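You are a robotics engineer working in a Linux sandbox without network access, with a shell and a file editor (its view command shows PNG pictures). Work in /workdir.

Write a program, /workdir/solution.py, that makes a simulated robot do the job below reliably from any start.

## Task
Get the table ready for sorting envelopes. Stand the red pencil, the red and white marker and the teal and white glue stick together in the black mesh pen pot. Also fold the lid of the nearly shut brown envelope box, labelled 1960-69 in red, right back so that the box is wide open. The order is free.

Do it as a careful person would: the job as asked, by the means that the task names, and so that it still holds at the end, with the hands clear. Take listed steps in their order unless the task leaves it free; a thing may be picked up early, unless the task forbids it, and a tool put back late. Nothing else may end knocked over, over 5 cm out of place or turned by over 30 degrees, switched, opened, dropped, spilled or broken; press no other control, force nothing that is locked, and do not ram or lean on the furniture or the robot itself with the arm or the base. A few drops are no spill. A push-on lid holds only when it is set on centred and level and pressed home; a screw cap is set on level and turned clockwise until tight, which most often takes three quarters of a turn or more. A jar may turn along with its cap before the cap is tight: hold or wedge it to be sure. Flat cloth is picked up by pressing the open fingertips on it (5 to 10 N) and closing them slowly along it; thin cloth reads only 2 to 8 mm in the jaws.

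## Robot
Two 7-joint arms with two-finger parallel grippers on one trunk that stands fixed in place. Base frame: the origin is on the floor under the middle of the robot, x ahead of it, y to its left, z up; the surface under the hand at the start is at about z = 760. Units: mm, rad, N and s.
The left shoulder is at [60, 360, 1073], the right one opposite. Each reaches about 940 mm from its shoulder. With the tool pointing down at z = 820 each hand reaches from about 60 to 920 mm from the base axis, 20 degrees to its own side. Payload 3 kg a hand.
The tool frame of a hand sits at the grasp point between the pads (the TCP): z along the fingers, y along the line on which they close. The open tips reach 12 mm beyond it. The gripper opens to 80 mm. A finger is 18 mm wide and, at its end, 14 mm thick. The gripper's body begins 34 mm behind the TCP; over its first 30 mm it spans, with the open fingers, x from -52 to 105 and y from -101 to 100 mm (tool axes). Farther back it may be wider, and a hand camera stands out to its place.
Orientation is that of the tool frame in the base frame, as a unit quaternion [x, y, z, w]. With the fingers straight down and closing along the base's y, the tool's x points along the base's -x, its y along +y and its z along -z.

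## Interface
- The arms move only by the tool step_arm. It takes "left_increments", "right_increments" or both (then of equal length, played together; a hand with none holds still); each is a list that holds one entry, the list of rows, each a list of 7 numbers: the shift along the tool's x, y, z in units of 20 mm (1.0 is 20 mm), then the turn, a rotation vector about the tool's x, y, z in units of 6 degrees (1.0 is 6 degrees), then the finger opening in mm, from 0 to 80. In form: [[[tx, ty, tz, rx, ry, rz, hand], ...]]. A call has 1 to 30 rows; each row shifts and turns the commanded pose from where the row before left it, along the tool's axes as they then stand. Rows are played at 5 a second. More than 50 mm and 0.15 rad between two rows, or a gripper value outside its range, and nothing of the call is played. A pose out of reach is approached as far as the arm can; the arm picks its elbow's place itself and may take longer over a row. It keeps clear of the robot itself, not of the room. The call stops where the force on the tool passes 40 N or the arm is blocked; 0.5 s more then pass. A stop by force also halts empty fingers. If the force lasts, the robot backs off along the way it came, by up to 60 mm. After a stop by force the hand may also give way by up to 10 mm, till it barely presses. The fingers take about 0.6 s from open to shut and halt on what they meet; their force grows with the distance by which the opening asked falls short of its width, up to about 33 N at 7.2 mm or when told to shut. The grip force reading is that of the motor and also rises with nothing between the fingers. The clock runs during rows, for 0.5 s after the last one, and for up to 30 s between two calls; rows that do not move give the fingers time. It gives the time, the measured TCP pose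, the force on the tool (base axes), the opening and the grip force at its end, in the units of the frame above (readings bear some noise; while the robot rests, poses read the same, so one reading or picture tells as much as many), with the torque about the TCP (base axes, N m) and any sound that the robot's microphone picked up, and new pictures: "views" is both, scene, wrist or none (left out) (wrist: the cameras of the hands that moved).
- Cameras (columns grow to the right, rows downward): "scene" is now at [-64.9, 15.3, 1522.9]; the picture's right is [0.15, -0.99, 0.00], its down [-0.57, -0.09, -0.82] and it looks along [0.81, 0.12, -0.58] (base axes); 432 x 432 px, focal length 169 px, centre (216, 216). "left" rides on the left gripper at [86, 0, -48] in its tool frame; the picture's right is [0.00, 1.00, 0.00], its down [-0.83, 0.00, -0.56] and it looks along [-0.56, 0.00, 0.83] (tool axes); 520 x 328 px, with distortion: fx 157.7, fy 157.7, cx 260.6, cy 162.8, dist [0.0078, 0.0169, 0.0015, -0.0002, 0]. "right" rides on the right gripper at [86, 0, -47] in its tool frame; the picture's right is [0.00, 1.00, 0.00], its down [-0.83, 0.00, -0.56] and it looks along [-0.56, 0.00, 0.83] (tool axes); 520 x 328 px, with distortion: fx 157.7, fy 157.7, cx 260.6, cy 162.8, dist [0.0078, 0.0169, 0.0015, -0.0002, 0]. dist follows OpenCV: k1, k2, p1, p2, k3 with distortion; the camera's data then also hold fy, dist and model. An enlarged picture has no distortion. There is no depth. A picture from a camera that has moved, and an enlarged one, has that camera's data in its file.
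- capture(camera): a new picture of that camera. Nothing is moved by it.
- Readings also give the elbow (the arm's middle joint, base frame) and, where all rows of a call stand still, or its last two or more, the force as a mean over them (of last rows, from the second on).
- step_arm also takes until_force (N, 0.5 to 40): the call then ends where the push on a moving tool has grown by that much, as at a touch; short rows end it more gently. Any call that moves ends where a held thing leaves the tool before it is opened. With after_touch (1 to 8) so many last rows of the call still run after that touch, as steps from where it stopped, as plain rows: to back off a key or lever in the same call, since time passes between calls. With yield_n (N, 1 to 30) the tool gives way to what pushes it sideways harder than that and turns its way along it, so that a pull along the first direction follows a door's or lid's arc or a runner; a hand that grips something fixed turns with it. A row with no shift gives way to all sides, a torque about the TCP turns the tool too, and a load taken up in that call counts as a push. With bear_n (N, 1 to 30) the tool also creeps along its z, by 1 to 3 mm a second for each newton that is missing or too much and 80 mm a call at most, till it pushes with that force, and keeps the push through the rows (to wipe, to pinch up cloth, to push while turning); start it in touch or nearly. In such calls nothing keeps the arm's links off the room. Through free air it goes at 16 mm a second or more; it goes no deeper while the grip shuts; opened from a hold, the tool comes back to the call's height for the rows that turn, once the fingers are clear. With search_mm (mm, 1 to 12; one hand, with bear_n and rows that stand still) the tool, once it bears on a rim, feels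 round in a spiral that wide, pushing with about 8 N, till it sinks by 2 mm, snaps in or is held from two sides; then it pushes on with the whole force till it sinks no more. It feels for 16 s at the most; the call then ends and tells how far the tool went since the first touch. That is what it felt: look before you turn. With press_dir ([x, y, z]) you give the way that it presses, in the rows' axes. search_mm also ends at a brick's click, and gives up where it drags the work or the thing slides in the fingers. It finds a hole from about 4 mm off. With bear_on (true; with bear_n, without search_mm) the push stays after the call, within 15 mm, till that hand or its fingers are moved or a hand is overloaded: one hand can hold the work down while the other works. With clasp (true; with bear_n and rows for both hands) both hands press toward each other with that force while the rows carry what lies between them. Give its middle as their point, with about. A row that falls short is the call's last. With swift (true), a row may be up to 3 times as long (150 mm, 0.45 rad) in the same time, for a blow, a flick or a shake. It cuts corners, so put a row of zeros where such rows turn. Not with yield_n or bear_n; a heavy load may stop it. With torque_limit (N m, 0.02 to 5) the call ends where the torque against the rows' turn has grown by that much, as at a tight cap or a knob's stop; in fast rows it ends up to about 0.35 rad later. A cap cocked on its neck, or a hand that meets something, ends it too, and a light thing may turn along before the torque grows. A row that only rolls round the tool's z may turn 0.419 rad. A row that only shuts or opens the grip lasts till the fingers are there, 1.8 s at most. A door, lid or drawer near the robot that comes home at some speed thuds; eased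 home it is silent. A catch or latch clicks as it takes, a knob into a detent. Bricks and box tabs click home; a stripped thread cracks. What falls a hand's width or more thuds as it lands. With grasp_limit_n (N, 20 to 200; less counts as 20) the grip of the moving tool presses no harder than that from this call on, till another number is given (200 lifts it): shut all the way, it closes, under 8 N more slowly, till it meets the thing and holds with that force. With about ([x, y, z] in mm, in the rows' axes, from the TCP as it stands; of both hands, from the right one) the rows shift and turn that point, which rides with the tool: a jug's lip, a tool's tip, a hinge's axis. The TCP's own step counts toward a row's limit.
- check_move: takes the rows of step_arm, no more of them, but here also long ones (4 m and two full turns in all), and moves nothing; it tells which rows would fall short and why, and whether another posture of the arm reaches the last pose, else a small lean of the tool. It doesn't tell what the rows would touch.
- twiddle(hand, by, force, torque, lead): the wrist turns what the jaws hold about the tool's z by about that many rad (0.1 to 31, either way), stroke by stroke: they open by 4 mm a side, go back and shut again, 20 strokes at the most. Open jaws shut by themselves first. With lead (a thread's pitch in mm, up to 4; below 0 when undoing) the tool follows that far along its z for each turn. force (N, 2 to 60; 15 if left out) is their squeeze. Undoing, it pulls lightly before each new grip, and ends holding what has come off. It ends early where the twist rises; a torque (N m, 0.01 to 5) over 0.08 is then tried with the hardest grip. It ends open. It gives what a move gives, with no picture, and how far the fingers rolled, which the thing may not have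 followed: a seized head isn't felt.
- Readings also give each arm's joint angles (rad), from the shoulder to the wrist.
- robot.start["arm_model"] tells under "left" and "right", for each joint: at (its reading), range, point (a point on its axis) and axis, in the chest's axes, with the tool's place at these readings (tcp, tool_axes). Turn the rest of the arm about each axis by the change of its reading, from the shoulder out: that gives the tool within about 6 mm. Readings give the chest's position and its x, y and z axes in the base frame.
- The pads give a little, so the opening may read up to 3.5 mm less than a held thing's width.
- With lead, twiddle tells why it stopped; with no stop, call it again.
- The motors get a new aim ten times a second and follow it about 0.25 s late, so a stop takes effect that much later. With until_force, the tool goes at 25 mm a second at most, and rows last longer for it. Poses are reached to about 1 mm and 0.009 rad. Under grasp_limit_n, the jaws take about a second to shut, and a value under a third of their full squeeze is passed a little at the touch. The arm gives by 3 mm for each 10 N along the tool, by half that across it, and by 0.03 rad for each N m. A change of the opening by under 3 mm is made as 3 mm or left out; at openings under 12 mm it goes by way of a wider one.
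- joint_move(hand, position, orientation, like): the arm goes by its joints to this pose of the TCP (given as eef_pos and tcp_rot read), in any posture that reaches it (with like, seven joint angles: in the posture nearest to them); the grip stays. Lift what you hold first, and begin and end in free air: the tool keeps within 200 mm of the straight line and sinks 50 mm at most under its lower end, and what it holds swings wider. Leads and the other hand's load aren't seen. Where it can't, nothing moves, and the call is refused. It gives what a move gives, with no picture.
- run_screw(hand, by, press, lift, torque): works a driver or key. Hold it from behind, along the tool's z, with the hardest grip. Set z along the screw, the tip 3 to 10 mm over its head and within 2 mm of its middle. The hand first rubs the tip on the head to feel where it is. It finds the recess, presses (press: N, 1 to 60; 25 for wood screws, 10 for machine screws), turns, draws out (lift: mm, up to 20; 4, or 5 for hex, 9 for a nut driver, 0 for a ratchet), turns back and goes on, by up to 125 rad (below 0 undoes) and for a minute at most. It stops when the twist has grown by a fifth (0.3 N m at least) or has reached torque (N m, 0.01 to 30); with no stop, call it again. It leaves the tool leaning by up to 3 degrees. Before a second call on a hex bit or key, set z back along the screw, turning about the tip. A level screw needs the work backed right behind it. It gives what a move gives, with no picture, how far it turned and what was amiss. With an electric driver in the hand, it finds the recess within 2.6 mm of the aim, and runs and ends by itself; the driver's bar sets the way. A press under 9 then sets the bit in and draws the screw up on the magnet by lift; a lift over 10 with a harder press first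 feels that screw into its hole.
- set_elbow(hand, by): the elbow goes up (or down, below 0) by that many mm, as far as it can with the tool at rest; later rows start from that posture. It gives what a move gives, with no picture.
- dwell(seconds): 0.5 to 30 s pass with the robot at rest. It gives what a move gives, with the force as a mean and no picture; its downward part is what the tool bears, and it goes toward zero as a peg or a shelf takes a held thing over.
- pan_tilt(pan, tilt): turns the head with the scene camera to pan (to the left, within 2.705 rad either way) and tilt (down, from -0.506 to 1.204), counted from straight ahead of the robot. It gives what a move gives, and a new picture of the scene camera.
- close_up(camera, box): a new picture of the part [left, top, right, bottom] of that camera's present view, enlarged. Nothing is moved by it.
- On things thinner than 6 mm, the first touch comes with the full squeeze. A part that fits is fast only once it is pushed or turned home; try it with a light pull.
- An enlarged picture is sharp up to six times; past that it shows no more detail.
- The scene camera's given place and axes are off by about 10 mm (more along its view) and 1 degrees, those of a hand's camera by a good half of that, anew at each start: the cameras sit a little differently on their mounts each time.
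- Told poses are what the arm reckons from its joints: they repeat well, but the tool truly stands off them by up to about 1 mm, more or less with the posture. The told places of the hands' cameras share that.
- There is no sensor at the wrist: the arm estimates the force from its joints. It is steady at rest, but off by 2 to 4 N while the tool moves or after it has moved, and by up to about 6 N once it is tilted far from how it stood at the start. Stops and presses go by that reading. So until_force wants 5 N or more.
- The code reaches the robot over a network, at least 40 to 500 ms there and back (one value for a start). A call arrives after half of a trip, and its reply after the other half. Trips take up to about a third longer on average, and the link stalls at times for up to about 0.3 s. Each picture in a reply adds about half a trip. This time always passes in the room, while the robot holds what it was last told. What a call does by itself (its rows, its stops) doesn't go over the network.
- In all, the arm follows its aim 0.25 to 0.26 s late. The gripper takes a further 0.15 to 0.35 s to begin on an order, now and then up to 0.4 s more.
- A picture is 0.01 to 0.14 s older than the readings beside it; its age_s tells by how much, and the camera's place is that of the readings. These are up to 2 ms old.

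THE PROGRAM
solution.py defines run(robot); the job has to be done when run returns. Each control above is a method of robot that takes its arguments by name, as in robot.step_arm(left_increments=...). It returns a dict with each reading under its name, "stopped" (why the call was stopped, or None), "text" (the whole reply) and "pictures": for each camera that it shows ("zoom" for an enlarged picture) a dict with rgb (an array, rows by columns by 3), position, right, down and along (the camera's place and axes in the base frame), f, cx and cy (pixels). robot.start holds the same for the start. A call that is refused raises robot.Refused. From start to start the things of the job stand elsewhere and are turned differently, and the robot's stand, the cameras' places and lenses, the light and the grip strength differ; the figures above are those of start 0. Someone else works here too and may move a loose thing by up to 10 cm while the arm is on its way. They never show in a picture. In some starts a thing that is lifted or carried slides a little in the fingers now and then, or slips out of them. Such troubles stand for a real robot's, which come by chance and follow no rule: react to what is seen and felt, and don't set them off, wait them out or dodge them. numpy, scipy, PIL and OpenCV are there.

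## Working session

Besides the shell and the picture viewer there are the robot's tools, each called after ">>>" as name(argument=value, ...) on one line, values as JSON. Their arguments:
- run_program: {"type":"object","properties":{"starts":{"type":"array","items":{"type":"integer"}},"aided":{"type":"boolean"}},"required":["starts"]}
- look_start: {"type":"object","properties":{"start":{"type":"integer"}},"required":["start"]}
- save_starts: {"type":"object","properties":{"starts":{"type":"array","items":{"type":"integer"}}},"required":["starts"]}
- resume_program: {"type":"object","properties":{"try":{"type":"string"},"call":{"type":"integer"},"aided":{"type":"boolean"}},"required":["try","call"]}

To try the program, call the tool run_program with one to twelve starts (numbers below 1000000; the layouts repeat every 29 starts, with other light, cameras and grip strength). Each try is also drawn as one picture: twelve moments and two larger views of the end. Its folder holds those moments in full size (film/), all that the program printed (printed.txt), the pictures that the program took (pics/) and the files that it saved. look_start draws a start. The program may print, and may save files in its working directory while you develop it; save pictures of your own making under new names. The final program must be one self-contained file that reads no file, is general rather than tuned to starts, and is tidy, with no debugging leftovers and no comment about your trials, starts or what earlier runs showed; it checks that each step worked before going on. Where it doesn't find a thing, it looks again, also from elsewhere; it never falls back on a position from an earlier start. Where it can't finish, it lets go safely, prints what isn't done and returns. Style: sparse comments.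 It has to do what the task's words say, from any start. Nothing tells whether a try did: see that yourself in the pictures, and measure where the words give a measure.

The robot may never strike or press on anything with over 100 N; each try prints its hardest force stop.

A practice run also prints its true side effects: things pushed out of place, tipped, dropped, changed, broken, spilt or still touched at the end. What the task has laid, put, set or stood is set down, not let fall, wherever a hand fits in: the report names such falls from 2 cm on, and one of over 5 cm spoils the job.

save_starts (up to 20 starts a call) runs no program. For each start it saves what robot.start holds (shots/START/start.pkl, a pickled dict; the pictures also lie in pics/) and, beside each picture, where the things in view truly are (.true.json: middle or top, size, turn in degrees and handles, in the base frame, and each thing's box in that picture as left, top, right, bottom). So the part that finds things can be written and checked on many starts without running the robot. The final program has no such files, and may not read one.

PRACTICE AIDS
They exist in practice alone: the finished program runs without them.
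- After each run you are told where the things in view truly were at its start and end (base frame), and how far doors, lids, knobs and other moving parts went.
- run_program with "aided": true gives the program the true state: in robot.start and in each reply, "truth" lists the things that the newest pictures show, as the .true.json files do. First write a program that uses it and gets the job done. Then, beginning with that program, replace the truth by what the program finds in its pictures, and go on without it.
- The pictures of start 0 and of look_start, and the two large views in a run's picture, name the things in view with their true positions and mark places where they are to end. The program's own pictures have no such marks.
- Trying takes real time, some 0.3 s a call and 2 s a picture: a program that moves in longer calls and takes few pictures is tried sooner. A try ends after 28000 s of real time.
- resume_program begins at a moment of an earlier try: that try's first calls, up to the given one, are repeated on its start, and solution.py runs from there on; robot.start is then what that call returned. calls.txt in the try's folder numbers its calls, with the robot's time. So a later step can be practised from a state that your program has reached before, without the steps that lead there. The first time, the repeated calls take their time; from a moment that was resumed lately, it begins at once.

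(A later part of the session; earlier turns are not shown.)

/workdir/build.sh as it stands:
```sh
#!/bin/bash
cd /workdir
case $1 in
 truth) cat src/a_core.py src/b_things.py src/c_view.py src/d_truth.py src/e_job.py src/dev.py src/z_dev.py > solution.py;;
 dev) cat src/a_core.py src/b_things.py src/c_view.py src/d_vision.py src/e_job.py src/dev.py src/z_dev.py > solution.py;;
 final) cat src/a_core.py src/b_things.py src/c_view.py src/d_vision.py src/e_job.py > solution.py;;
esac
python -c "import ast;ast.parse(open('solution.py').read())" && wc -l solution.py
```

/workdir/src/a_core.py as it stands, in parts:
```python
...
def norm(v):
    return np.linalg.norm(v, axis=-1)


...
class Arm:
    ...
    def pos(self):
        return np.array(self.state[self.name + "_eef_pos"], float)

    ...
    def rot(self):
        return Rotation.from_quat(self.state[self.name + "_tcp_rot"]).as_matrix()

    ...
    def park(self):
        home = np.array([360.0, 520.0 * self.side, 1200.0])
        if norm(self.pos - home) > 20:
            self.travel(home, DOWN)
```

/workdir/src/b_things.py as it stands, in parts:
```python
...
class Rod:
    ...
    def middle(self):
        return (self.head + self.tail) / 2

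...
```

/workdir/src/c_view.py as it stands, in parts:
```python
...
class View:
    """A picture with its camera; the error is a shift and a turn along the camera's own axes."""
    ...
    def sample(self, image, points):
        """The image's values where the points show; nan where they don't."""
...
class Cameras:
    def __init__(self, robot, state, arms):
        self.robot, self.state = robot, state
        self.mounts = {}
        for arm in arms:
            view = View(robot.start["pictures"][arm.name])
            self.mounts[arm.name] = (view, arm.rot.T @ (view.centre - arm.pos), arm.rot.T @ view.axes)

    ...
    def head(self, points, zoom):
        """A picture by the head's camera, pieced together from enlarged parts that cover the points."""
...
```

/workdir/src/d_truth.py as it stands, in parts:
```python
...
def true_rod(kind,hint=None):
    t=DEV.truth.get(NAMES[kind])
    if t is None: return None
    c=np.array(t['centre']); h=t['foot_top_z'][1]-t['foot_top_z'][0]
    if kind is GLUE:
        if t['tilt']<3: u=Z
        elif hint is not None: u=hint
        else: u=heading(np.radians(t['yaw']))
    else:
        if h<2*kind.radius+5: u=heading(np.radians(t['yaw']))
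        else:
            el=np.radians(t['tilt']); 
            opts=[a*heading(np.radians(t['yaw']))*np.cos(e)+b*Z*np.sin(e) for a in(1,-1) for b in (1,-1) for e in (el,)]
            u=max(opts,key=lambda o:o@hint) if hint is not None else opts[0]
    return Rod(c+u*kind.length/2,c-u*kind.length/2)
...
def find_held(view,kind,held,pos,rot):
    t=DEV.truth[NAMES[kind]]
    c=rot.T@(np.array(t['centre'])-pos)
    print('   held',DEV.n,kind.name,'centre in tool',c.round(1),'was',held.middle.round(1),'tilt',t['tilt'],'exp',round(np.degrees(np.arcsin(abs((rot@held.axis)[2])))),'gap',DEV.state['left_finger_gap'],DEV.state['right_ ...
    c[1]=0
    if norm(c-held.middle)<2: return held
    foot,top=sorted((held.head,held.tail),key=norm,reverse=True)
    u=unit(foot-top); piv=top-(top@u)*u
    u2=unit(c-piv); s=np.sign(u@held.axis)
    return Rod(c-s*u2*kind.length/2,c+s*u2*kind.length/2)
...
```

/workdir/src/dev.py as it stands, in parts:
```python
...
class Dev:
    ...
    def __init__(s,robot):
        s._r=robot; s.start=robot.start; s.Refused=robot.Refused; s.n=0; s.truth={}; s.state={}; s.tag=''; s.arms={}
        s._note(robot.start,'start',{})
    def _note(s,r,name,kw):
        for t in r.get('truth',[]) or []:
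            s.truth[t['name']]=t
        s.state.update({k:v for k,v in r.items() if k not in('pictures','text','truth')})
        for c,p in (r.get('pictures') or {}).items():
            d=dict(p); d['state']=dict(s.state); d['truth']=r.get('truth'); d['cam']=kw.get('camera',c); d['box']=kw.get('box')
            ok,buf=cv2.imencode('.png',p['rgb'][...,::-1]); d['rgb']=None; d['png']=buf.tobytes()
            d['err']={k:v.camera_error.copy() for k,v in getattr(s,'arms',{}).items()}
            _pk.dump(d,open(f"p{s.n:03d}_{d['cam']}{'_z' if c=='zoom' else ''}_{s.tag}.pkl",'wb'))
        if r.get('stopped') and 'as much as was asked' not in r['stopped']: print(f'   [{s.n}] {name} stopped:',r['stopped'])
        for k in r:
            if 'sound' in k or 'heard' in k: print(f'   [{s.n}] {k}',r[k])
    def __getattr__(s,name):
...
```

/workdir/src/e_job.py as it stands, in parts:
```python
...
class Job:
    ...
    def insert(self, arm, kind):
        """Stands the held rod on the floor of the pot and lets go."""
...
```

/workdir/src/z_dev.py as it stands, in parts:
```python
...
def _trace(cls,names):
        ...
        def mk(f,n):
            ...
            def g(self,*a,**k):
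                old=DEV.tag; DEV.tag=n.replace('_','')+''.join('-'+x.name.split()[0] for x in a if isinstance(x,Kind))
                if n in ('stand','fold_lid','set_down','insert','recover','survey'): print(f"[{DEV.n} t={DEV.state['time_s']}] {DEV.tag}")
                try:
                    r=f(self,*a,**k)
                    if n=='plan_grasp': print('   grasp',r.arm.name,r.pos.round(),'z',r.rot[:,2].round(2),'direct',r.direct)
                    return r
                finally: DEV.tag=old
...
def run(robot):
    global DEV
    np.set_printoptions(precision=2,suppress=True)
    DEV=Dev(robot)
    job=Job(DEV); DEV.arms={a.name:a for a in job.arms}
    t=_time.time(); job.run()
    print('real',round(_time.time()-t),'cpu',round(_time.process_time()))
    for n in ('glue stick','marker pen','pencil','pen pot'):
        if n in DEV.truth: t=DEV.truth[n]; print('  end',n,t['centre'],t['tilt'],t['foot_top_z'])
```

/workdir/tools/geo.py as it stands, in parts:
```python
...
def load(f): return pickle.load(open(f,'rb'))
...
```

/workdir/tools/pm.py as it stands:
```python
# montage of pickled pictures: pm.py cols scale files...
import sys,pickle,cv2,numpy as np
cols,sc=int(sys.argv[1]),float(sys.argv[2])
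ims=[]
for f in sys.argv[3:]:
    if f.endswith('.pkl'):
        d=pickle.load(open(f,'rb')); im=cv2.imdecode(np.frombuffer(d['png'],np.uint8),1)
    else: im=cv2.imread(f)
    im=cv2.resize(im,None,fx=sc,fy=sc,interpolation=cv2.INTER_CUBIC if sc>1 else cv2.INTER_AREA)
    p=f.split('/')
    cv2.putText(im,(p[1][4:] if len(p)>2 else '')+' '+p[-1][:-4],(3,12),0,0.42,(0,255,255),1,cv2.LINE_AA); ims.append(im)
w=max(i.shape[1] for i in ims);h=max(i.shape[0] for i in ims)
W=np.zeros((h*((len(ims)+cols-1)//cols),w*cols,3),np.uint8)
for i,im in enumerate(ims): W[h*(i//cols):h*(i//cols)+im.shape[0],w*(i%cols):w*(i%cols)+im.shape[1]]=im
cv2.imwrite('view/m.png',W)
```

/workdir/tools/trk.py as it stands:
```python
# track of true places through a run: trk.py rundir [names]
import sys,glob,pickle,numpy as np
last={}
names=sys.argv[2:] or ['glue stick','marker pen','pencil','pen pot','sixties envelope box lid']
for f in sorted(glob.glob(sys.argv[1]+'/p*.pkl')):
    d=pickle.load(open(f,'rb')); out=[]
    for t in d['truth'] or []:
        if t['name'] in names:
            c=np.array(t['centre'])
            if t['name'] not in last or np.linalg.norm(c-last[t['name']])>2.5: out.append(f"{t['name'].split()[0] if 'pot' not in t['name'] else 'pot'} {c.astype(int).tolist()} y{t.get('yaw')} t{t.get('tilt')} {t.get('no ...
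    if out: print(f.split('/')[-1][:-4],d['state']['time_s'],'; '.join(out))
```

View /workdir/runs/012_start15/film.png

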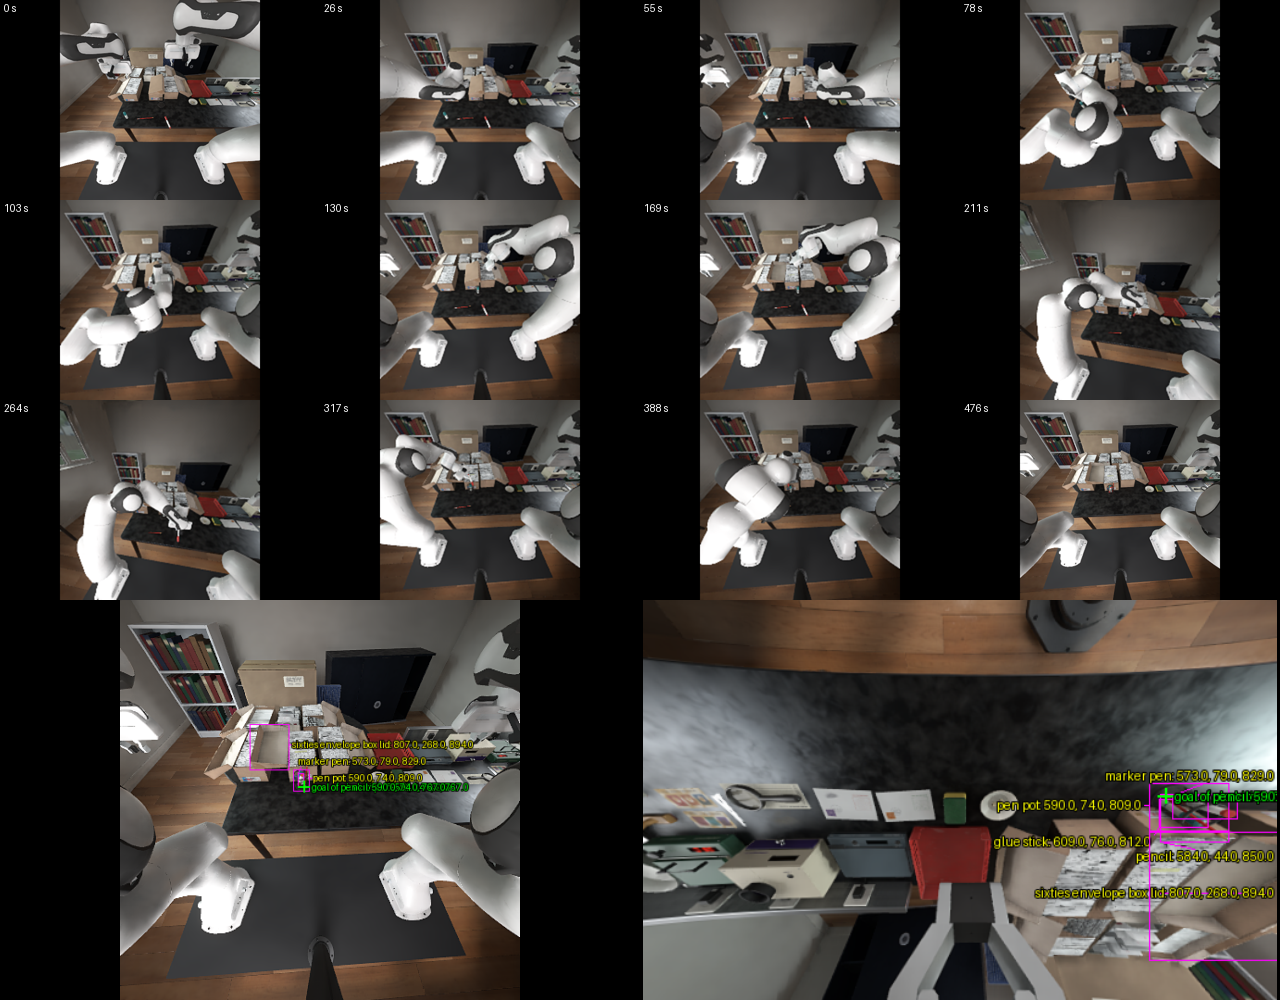

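```bash
cd /workdir && sed -n 170,182p runs/012_start4/calls.txt; ls runs/012_start4/film; python tools/trk.py runs/012_start4 | tail -8; python - <<'E'
import pickle,glob,numpy as np
for f in sorted(glob.glob('runs/012_start4/p1[6-8]*')):
    d=pickle.load(open(f,'rb')); s=d['state']; print(f[-30:],s['time_s'],s['right_eef_pos'],s['right_tcp_rot'],s['right_finger_gap'],s['right_gripper_force'])
E
python tools/pm.py 3 1 runs/012_start4/p17[0-9]* runs/012_start4/p18[0-9]*
```

```text
170 255.2 s close_up
171 256.1 s step_arm
172 257.4 s step_arm
173 258.8 s step_arm
174 258.9 s close_up
175 260.7 s step_arm
176 260.8 s check_move
177 264.2 s step_arm
178 265.2 s step_arm
179 266.1 s step_arm
180 266.9 s step_arm
181 267.9 s joint_move
182 268.6 s step_arm
00_0s.png
01_28s.png
02_62s.png
03_87s.png
04_108s.png
05_142s.png
06_188s.png
07_232s.png
08_277s.png
09_337s.png
10_415s.png
11_475s.png
p107_right_z_inspectpot 146.4 glue [396, -348, 812] y125.0 t0 
p132_scene_checklid 197.8 sixties [890, 304, 894] yNone tNone 180.1
p145_left_z_checkhold 214.6 marker [453, 33, 799] y110.0 t2 
p149_left_z_followpot 220.6 marker [350, -336, 944] y32.0 t66 
p152_left_z_checkhold 222.5 marker [374, -322, 949] y123.0 t90 
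p163_right_z_inspectpot 241.9 marker [375, -321, 831] y-151.0 t90 
p175_right_z_checkhold 258.8 pencil [469, 245, 794] y12.0 t1 
p187_right_z_inspectpot 272.7 pencil [119, 261, 4] y-55.0 t144 
t4/p163_right_z_inspectpot.pkl 241.9 [401.2, -298.7, 1073.1] [-0.477, 0.829, -0.146, -0.253] 0.0 25.9
7_right_z_lookagain-pencil.pkl 248.1 [410.4, 232.3, 893.2] [0.922, 0.1, 0.373, -0.037] 34.0 0.1
9_right_z_lookagain-pencil.pkl 253.3 [410.0, 232.9, 800.0] [0.922, 0.098, 0.372, -0.041] 34.0 0.1
1_right_z_lookagain-pencil.pkl 255.2 [410.6, 233.1, 775.7] [0.922, 0.094, 0.372, -0.039] 34.0 0.1
rt4/p175_right_z_checkhold.pkl 258.8 [409.4, 231.8, 805.7] [0.922, 0.098, 0.372, -0.041] 6.1 37.1
t4/p187_right_z_inspectpot.pkl 272.7 [401.2, -298.6, 1073.1] [-0.479, 0.828, -0.146, -0.253] 0.0 28.9
```

View /workdir/view/m.png

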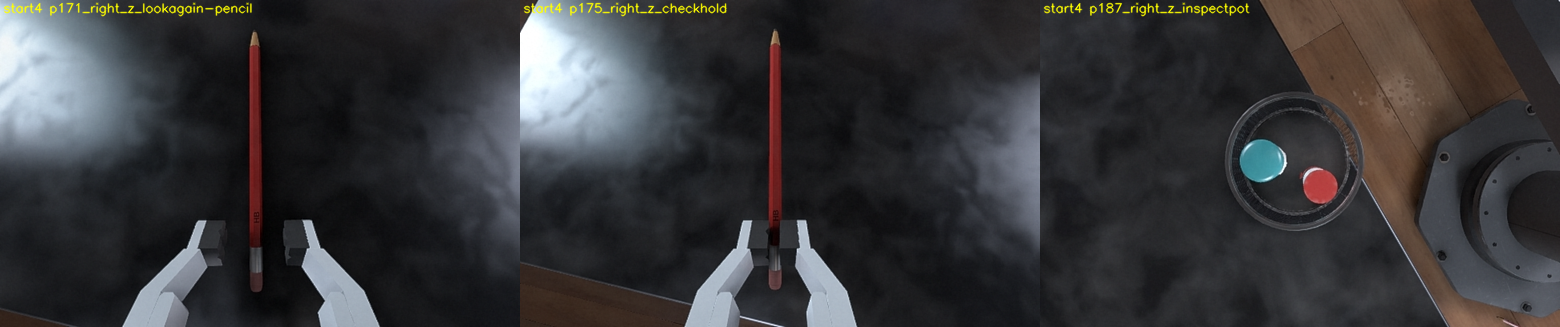

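```bash
cd /workdir; ls -l --time-style=full-iso runs/012_*/printed.txt runs/012_*/p000_left_.pkl | awk '{print $7,$9}'; cat tools/geo.py | head -40; cat > tools/ds.py <<'E'
# dataset helpers
import sys,glob,pickle,cv2,numpy as np,os,types
ROOT='/workdir/'
def lib(vision=True):
    m=types.ModuleType('lib'); sys.modules['lib']=m
    src=''.join(open(ROOT+'src/'+f).read() for f in ['a_core.py','b_things.py','c_view.py']+(['d_vision.py'] if vision else [])+['e_job.py'])
    open('/tmp/lib_src.py','w').write(src)
    exec(compile(src,'/tmp/lib_src.py','exec'),m.__dict__); return m
def load(f):
    d=pickle.load(open(f,'rb')); d['rgb']=cv2.imdecode(np.frombuffer(d['png'],np.uint8),1)[...,::-1].copy()
    d['T']={t['name']:t for t in d['truth'] or []}; d['file']=f
    return d
def grid(ims,cols,out='view/m.png'):
    w=max(i.shape[1] for i in ims);h=max(i.shape[0] for i in ims)
    W=np.zeros((h*((len(ims)+cols-1)//cols),w*cols,3),np.uint8)
    for i,im in enumerate(ims): W[h*(i//cols):h*(i//cols)+im.shape[0],w*(i%cols):w*(i%cols)+im.shape[1]]=im
    cv2.imwrite(ROOT+out,W[...,::-1])
def label(im,s,y=12): cv2.putText(im,s,(3,y),0,0.42,(255,255,0),1,cv2.LINE_AA); return im
class Replay:
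    """plays back a head() call from saved files"""
    def __init__(s,files): s.files=list(files); s.start=None
    def _n(s,k): d=load(s.files.pop(0)); s.last=d; s.T={**getattr(s,'T',{}),**d['T']}; return {'pictures':{k:d}}
    def pan_tilt(s,**k): return s._n('scene')
    def close_up(s,**k): return s._n('zoom')
def stitched(L,files,zoom=560):
    ds=[load(f) for f in files]; view=L.View(ds[0]); parts=ds[1:]
    b=np.array([d['box'] for d in parts]); low=b[:,:2].min(0); span=b[:,2:].max(0)-low
    scale=zoom/view.f; whole=np.zeros((*np.round(span*scale).astype(int)[::-1],3),np.uint8); middle=(view.middle-low)*scale
    for d in parts:
        part=L.View(d); k=zoom/part.f
        warp=np.column_stack([k*np.eye(2),middle-0.5-k*(part.middle-0.5)])
        cv2.warpAffine(part.rgb,warp,whole.shape[1::-1],whole,borderMode=cv2.BORDER_TRANSPARENT)
    view.rgb,view.f,view.middle,view.size=whole,zoom,middle,np.array(whole.shape[1::-1])
    T={}
    for d in ds: T.update(d['T'])
    return view,T
def heads(run,tag):
    """groups of files of each head() call with that tag"""
    out=[]
    for f in sorted(glob.glob(f'{run}/p*_scene*_{tag}*.pkl')):
        if '_z_' in f: out[-1].append(f)
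        else: out.append([f])
    return out
E
python - <<'E'
import sys; sys.path.insert(0,'tools')
from ds import *
L=lib(False)
ims=[]
for r in ['runs/011_start0','runs/012_start1','runs/012_start4','runs/012_start26']:
    v,T=stitched(L,heads(r,'survey')[0]); print(v.rgb.shape,T['sixties envelope box lid']['pivot'][0]-196)
    xs,ys=np.meshgrid(np.arange(800,150,-2.),np.arange(700,-700,-2.),indexing='ij')
    o=v.sample(v.rgb.astype(np.float32),np.stack([xs,ys,0*xs+760],-1)); o=np.nan_to_num(o).astype(np.uint8)
    for x in range(200,800,100): cv2.putText(o,str(x),(0,(800-x)//2),0,0.35,(255,255,0)); o[(800-x)//2,::6]=255
    ims.append(o)
grid(ims,2)
E
```

```text
14:36:23.433020453 runs/012_start1/p000_left_.pkl
14:46:53.686912595 runs/012_start1/printed.txt
14:36:56.441257272 runs/012_start13/p000_left_.pkl
14:41:16.300008930 runs/012_start13/printed.txt
14:36:24.979664469 runs/012_start15/p000_left_.pkl
14:45:46.475244242 runs/012_start15/printed.txt
14:36:24.167735558 runs/012_start2/p000_left_.pkl
14:37:43.730471856 runs/012_start2/printed.txt
14:36:55.976222140 runs/012_start26/p000_left_.pkl
14:41:56.744010636 runs/012_start26/printed.txt
14:36:25.182680704 runs/012_start4/p000_left_.pkl
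14:44:33.538001813 runs/012_start4/printed.txt
import numpy as np,pickle
def load(f): return pickle.load(open(f,'rb'))
def ray(p,u,v):
    d=p['along']+p['right']*(u-p['cx'])/p['f']+p['down']*(v-p['cy'])/p['f']
    return p['position'],d/np.linalg.norm(d)
def tri(obs):
    A=np.zeros((3,3));b=np.zeros(3)
    rs=[ray(*o) for o in obs]
    for c,d in rs:
        M=np.eye(3)-np.outer(d,d);A+=M;b+=M@c
    x=np.linalg.solve(A,b)
    return x.round(1),[round(float(np.linalg.norm(np.cross(x-c,d))),1) for c,d in rs]
def atz(p,u,v,z):
    c,d=ray(p,u,v); return (c+d*(z-c[2])/d[2]).round(1)
(432, 1091, 3) 653.0
(432, 1091, 3) 653.0
(432, 1091, 3) 703.0
(432, 1091, 3) 603.0
```

View /workdir/view/m.png

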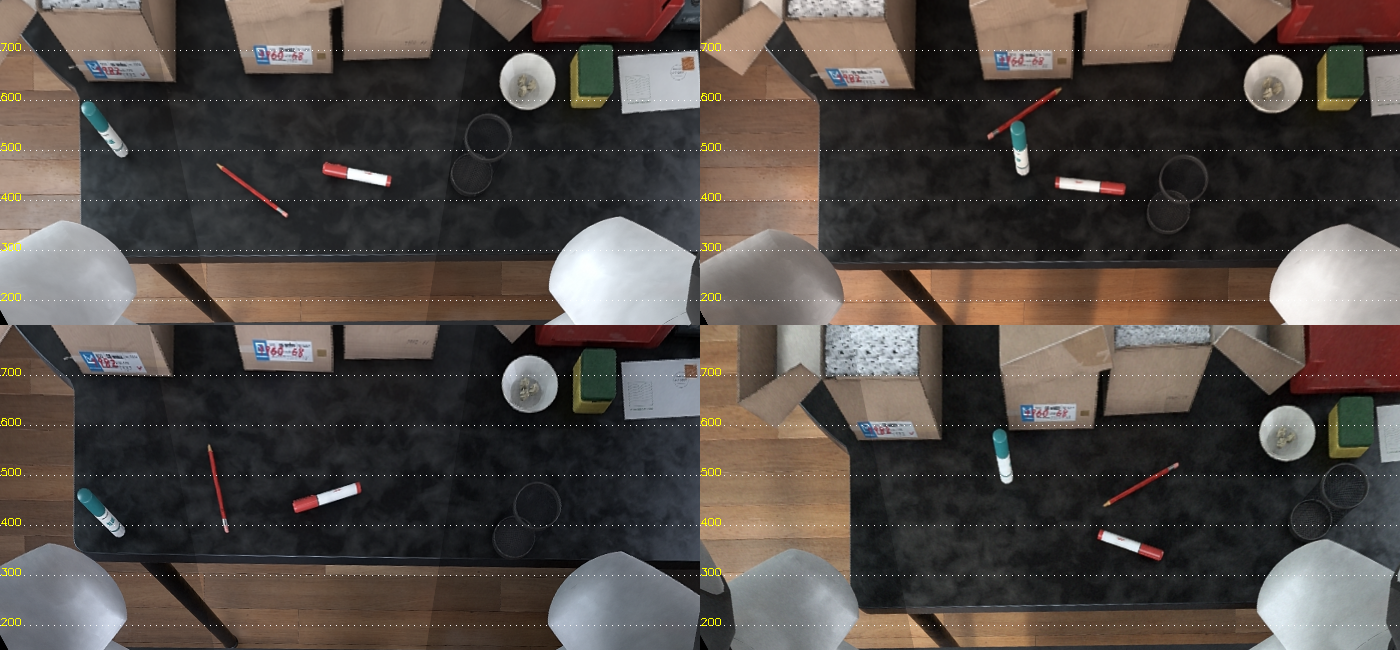

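```bash
cd /workdir && python - <<'E'
s=open('src/d_truth.py').read()
s=s.replace("if h<2*kind.radius+5: u=","if h<2*kind.radius+13: u=")
s=s.replace("el=np.radians(t['tilt']); ","el=np.arcsin(min(1,(h-kind.radius)/kind.length))")
i=s.index("    print('   held'"); j=s.index("\n",i)
s=s[:i]+"    if norm(c-held.middle)>2.5: print('   held',DEV.n,kind.name,'centre in tool',c.round(1),'was',held.middle.round(1),'tilt',t['tilt'],'gap',DEV.state['left_finger_gap'],DEV.state['right_finger_gap'])"+s[j:]
s=s.replace("if norm(c-held.middle)<2: return held","if norm(c-held.middle)<2.5: return held")
open('src/d_truth.py','w').write(s)
s=open('src/a_core.py').read()
s=s.replace("home = np.array([360.0, 520.0 * self.side, 1200.0])","home = np.array([300.0, 680.0 * self.side, 1200.0])")
open('src/a_core.py','w').write(s)
s=open('src/dev.py').read()
s=s.replace("        for c,p in (r.get('pictures')","        s.log.append((s.n,name,{k:v for k,v in kw.items() if 'increments' not in k},dict(s.state),r.get('truth'),r.get('stopped'),s.tag))\n        for c,p in (r.get('pictures')")
s=s.replace("s.arms={}\n","s.arms={}; s.log=[]\n",1)
s=s.replace("if 'sound' in k or 'heard' in k: print","if ('sound' in k or 'heard' in k) and r[k]: print")
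open('src/dev.py','w').write(s)
s=open('src/z_dev.py').read()
s=s.replace("    t=_time.time(); job.run()\n","    t=_time.time()\n    try: job.run()\n    finally: _pk.dump(DEV.log,open('log.pk','wb'))\n")
s=s[:s.index("    for n in ('glue stick'")]
s=s.replace("if n in ('stand','fold_lid','set_down','insert','recover','survey'): print","if n in ('set_down','recover'): print")
s=s.replace("print('   grasp',r.arm.name,r.pos.round(),'z',r.rot[:,2].round(2),'direct',r.direct)","print(f'[{DEV.n}]',a[0].name[:4],r.arm.name[0],r.pos[:2].round(),round(np.degrees(np.arccos(min(1,-r.rot[2,2])))),'' if r.direct else 'relay')")
open('src/z_dev.py','w').write(s)
E
./build.sh truth
```

```text
1028 solution.py
```

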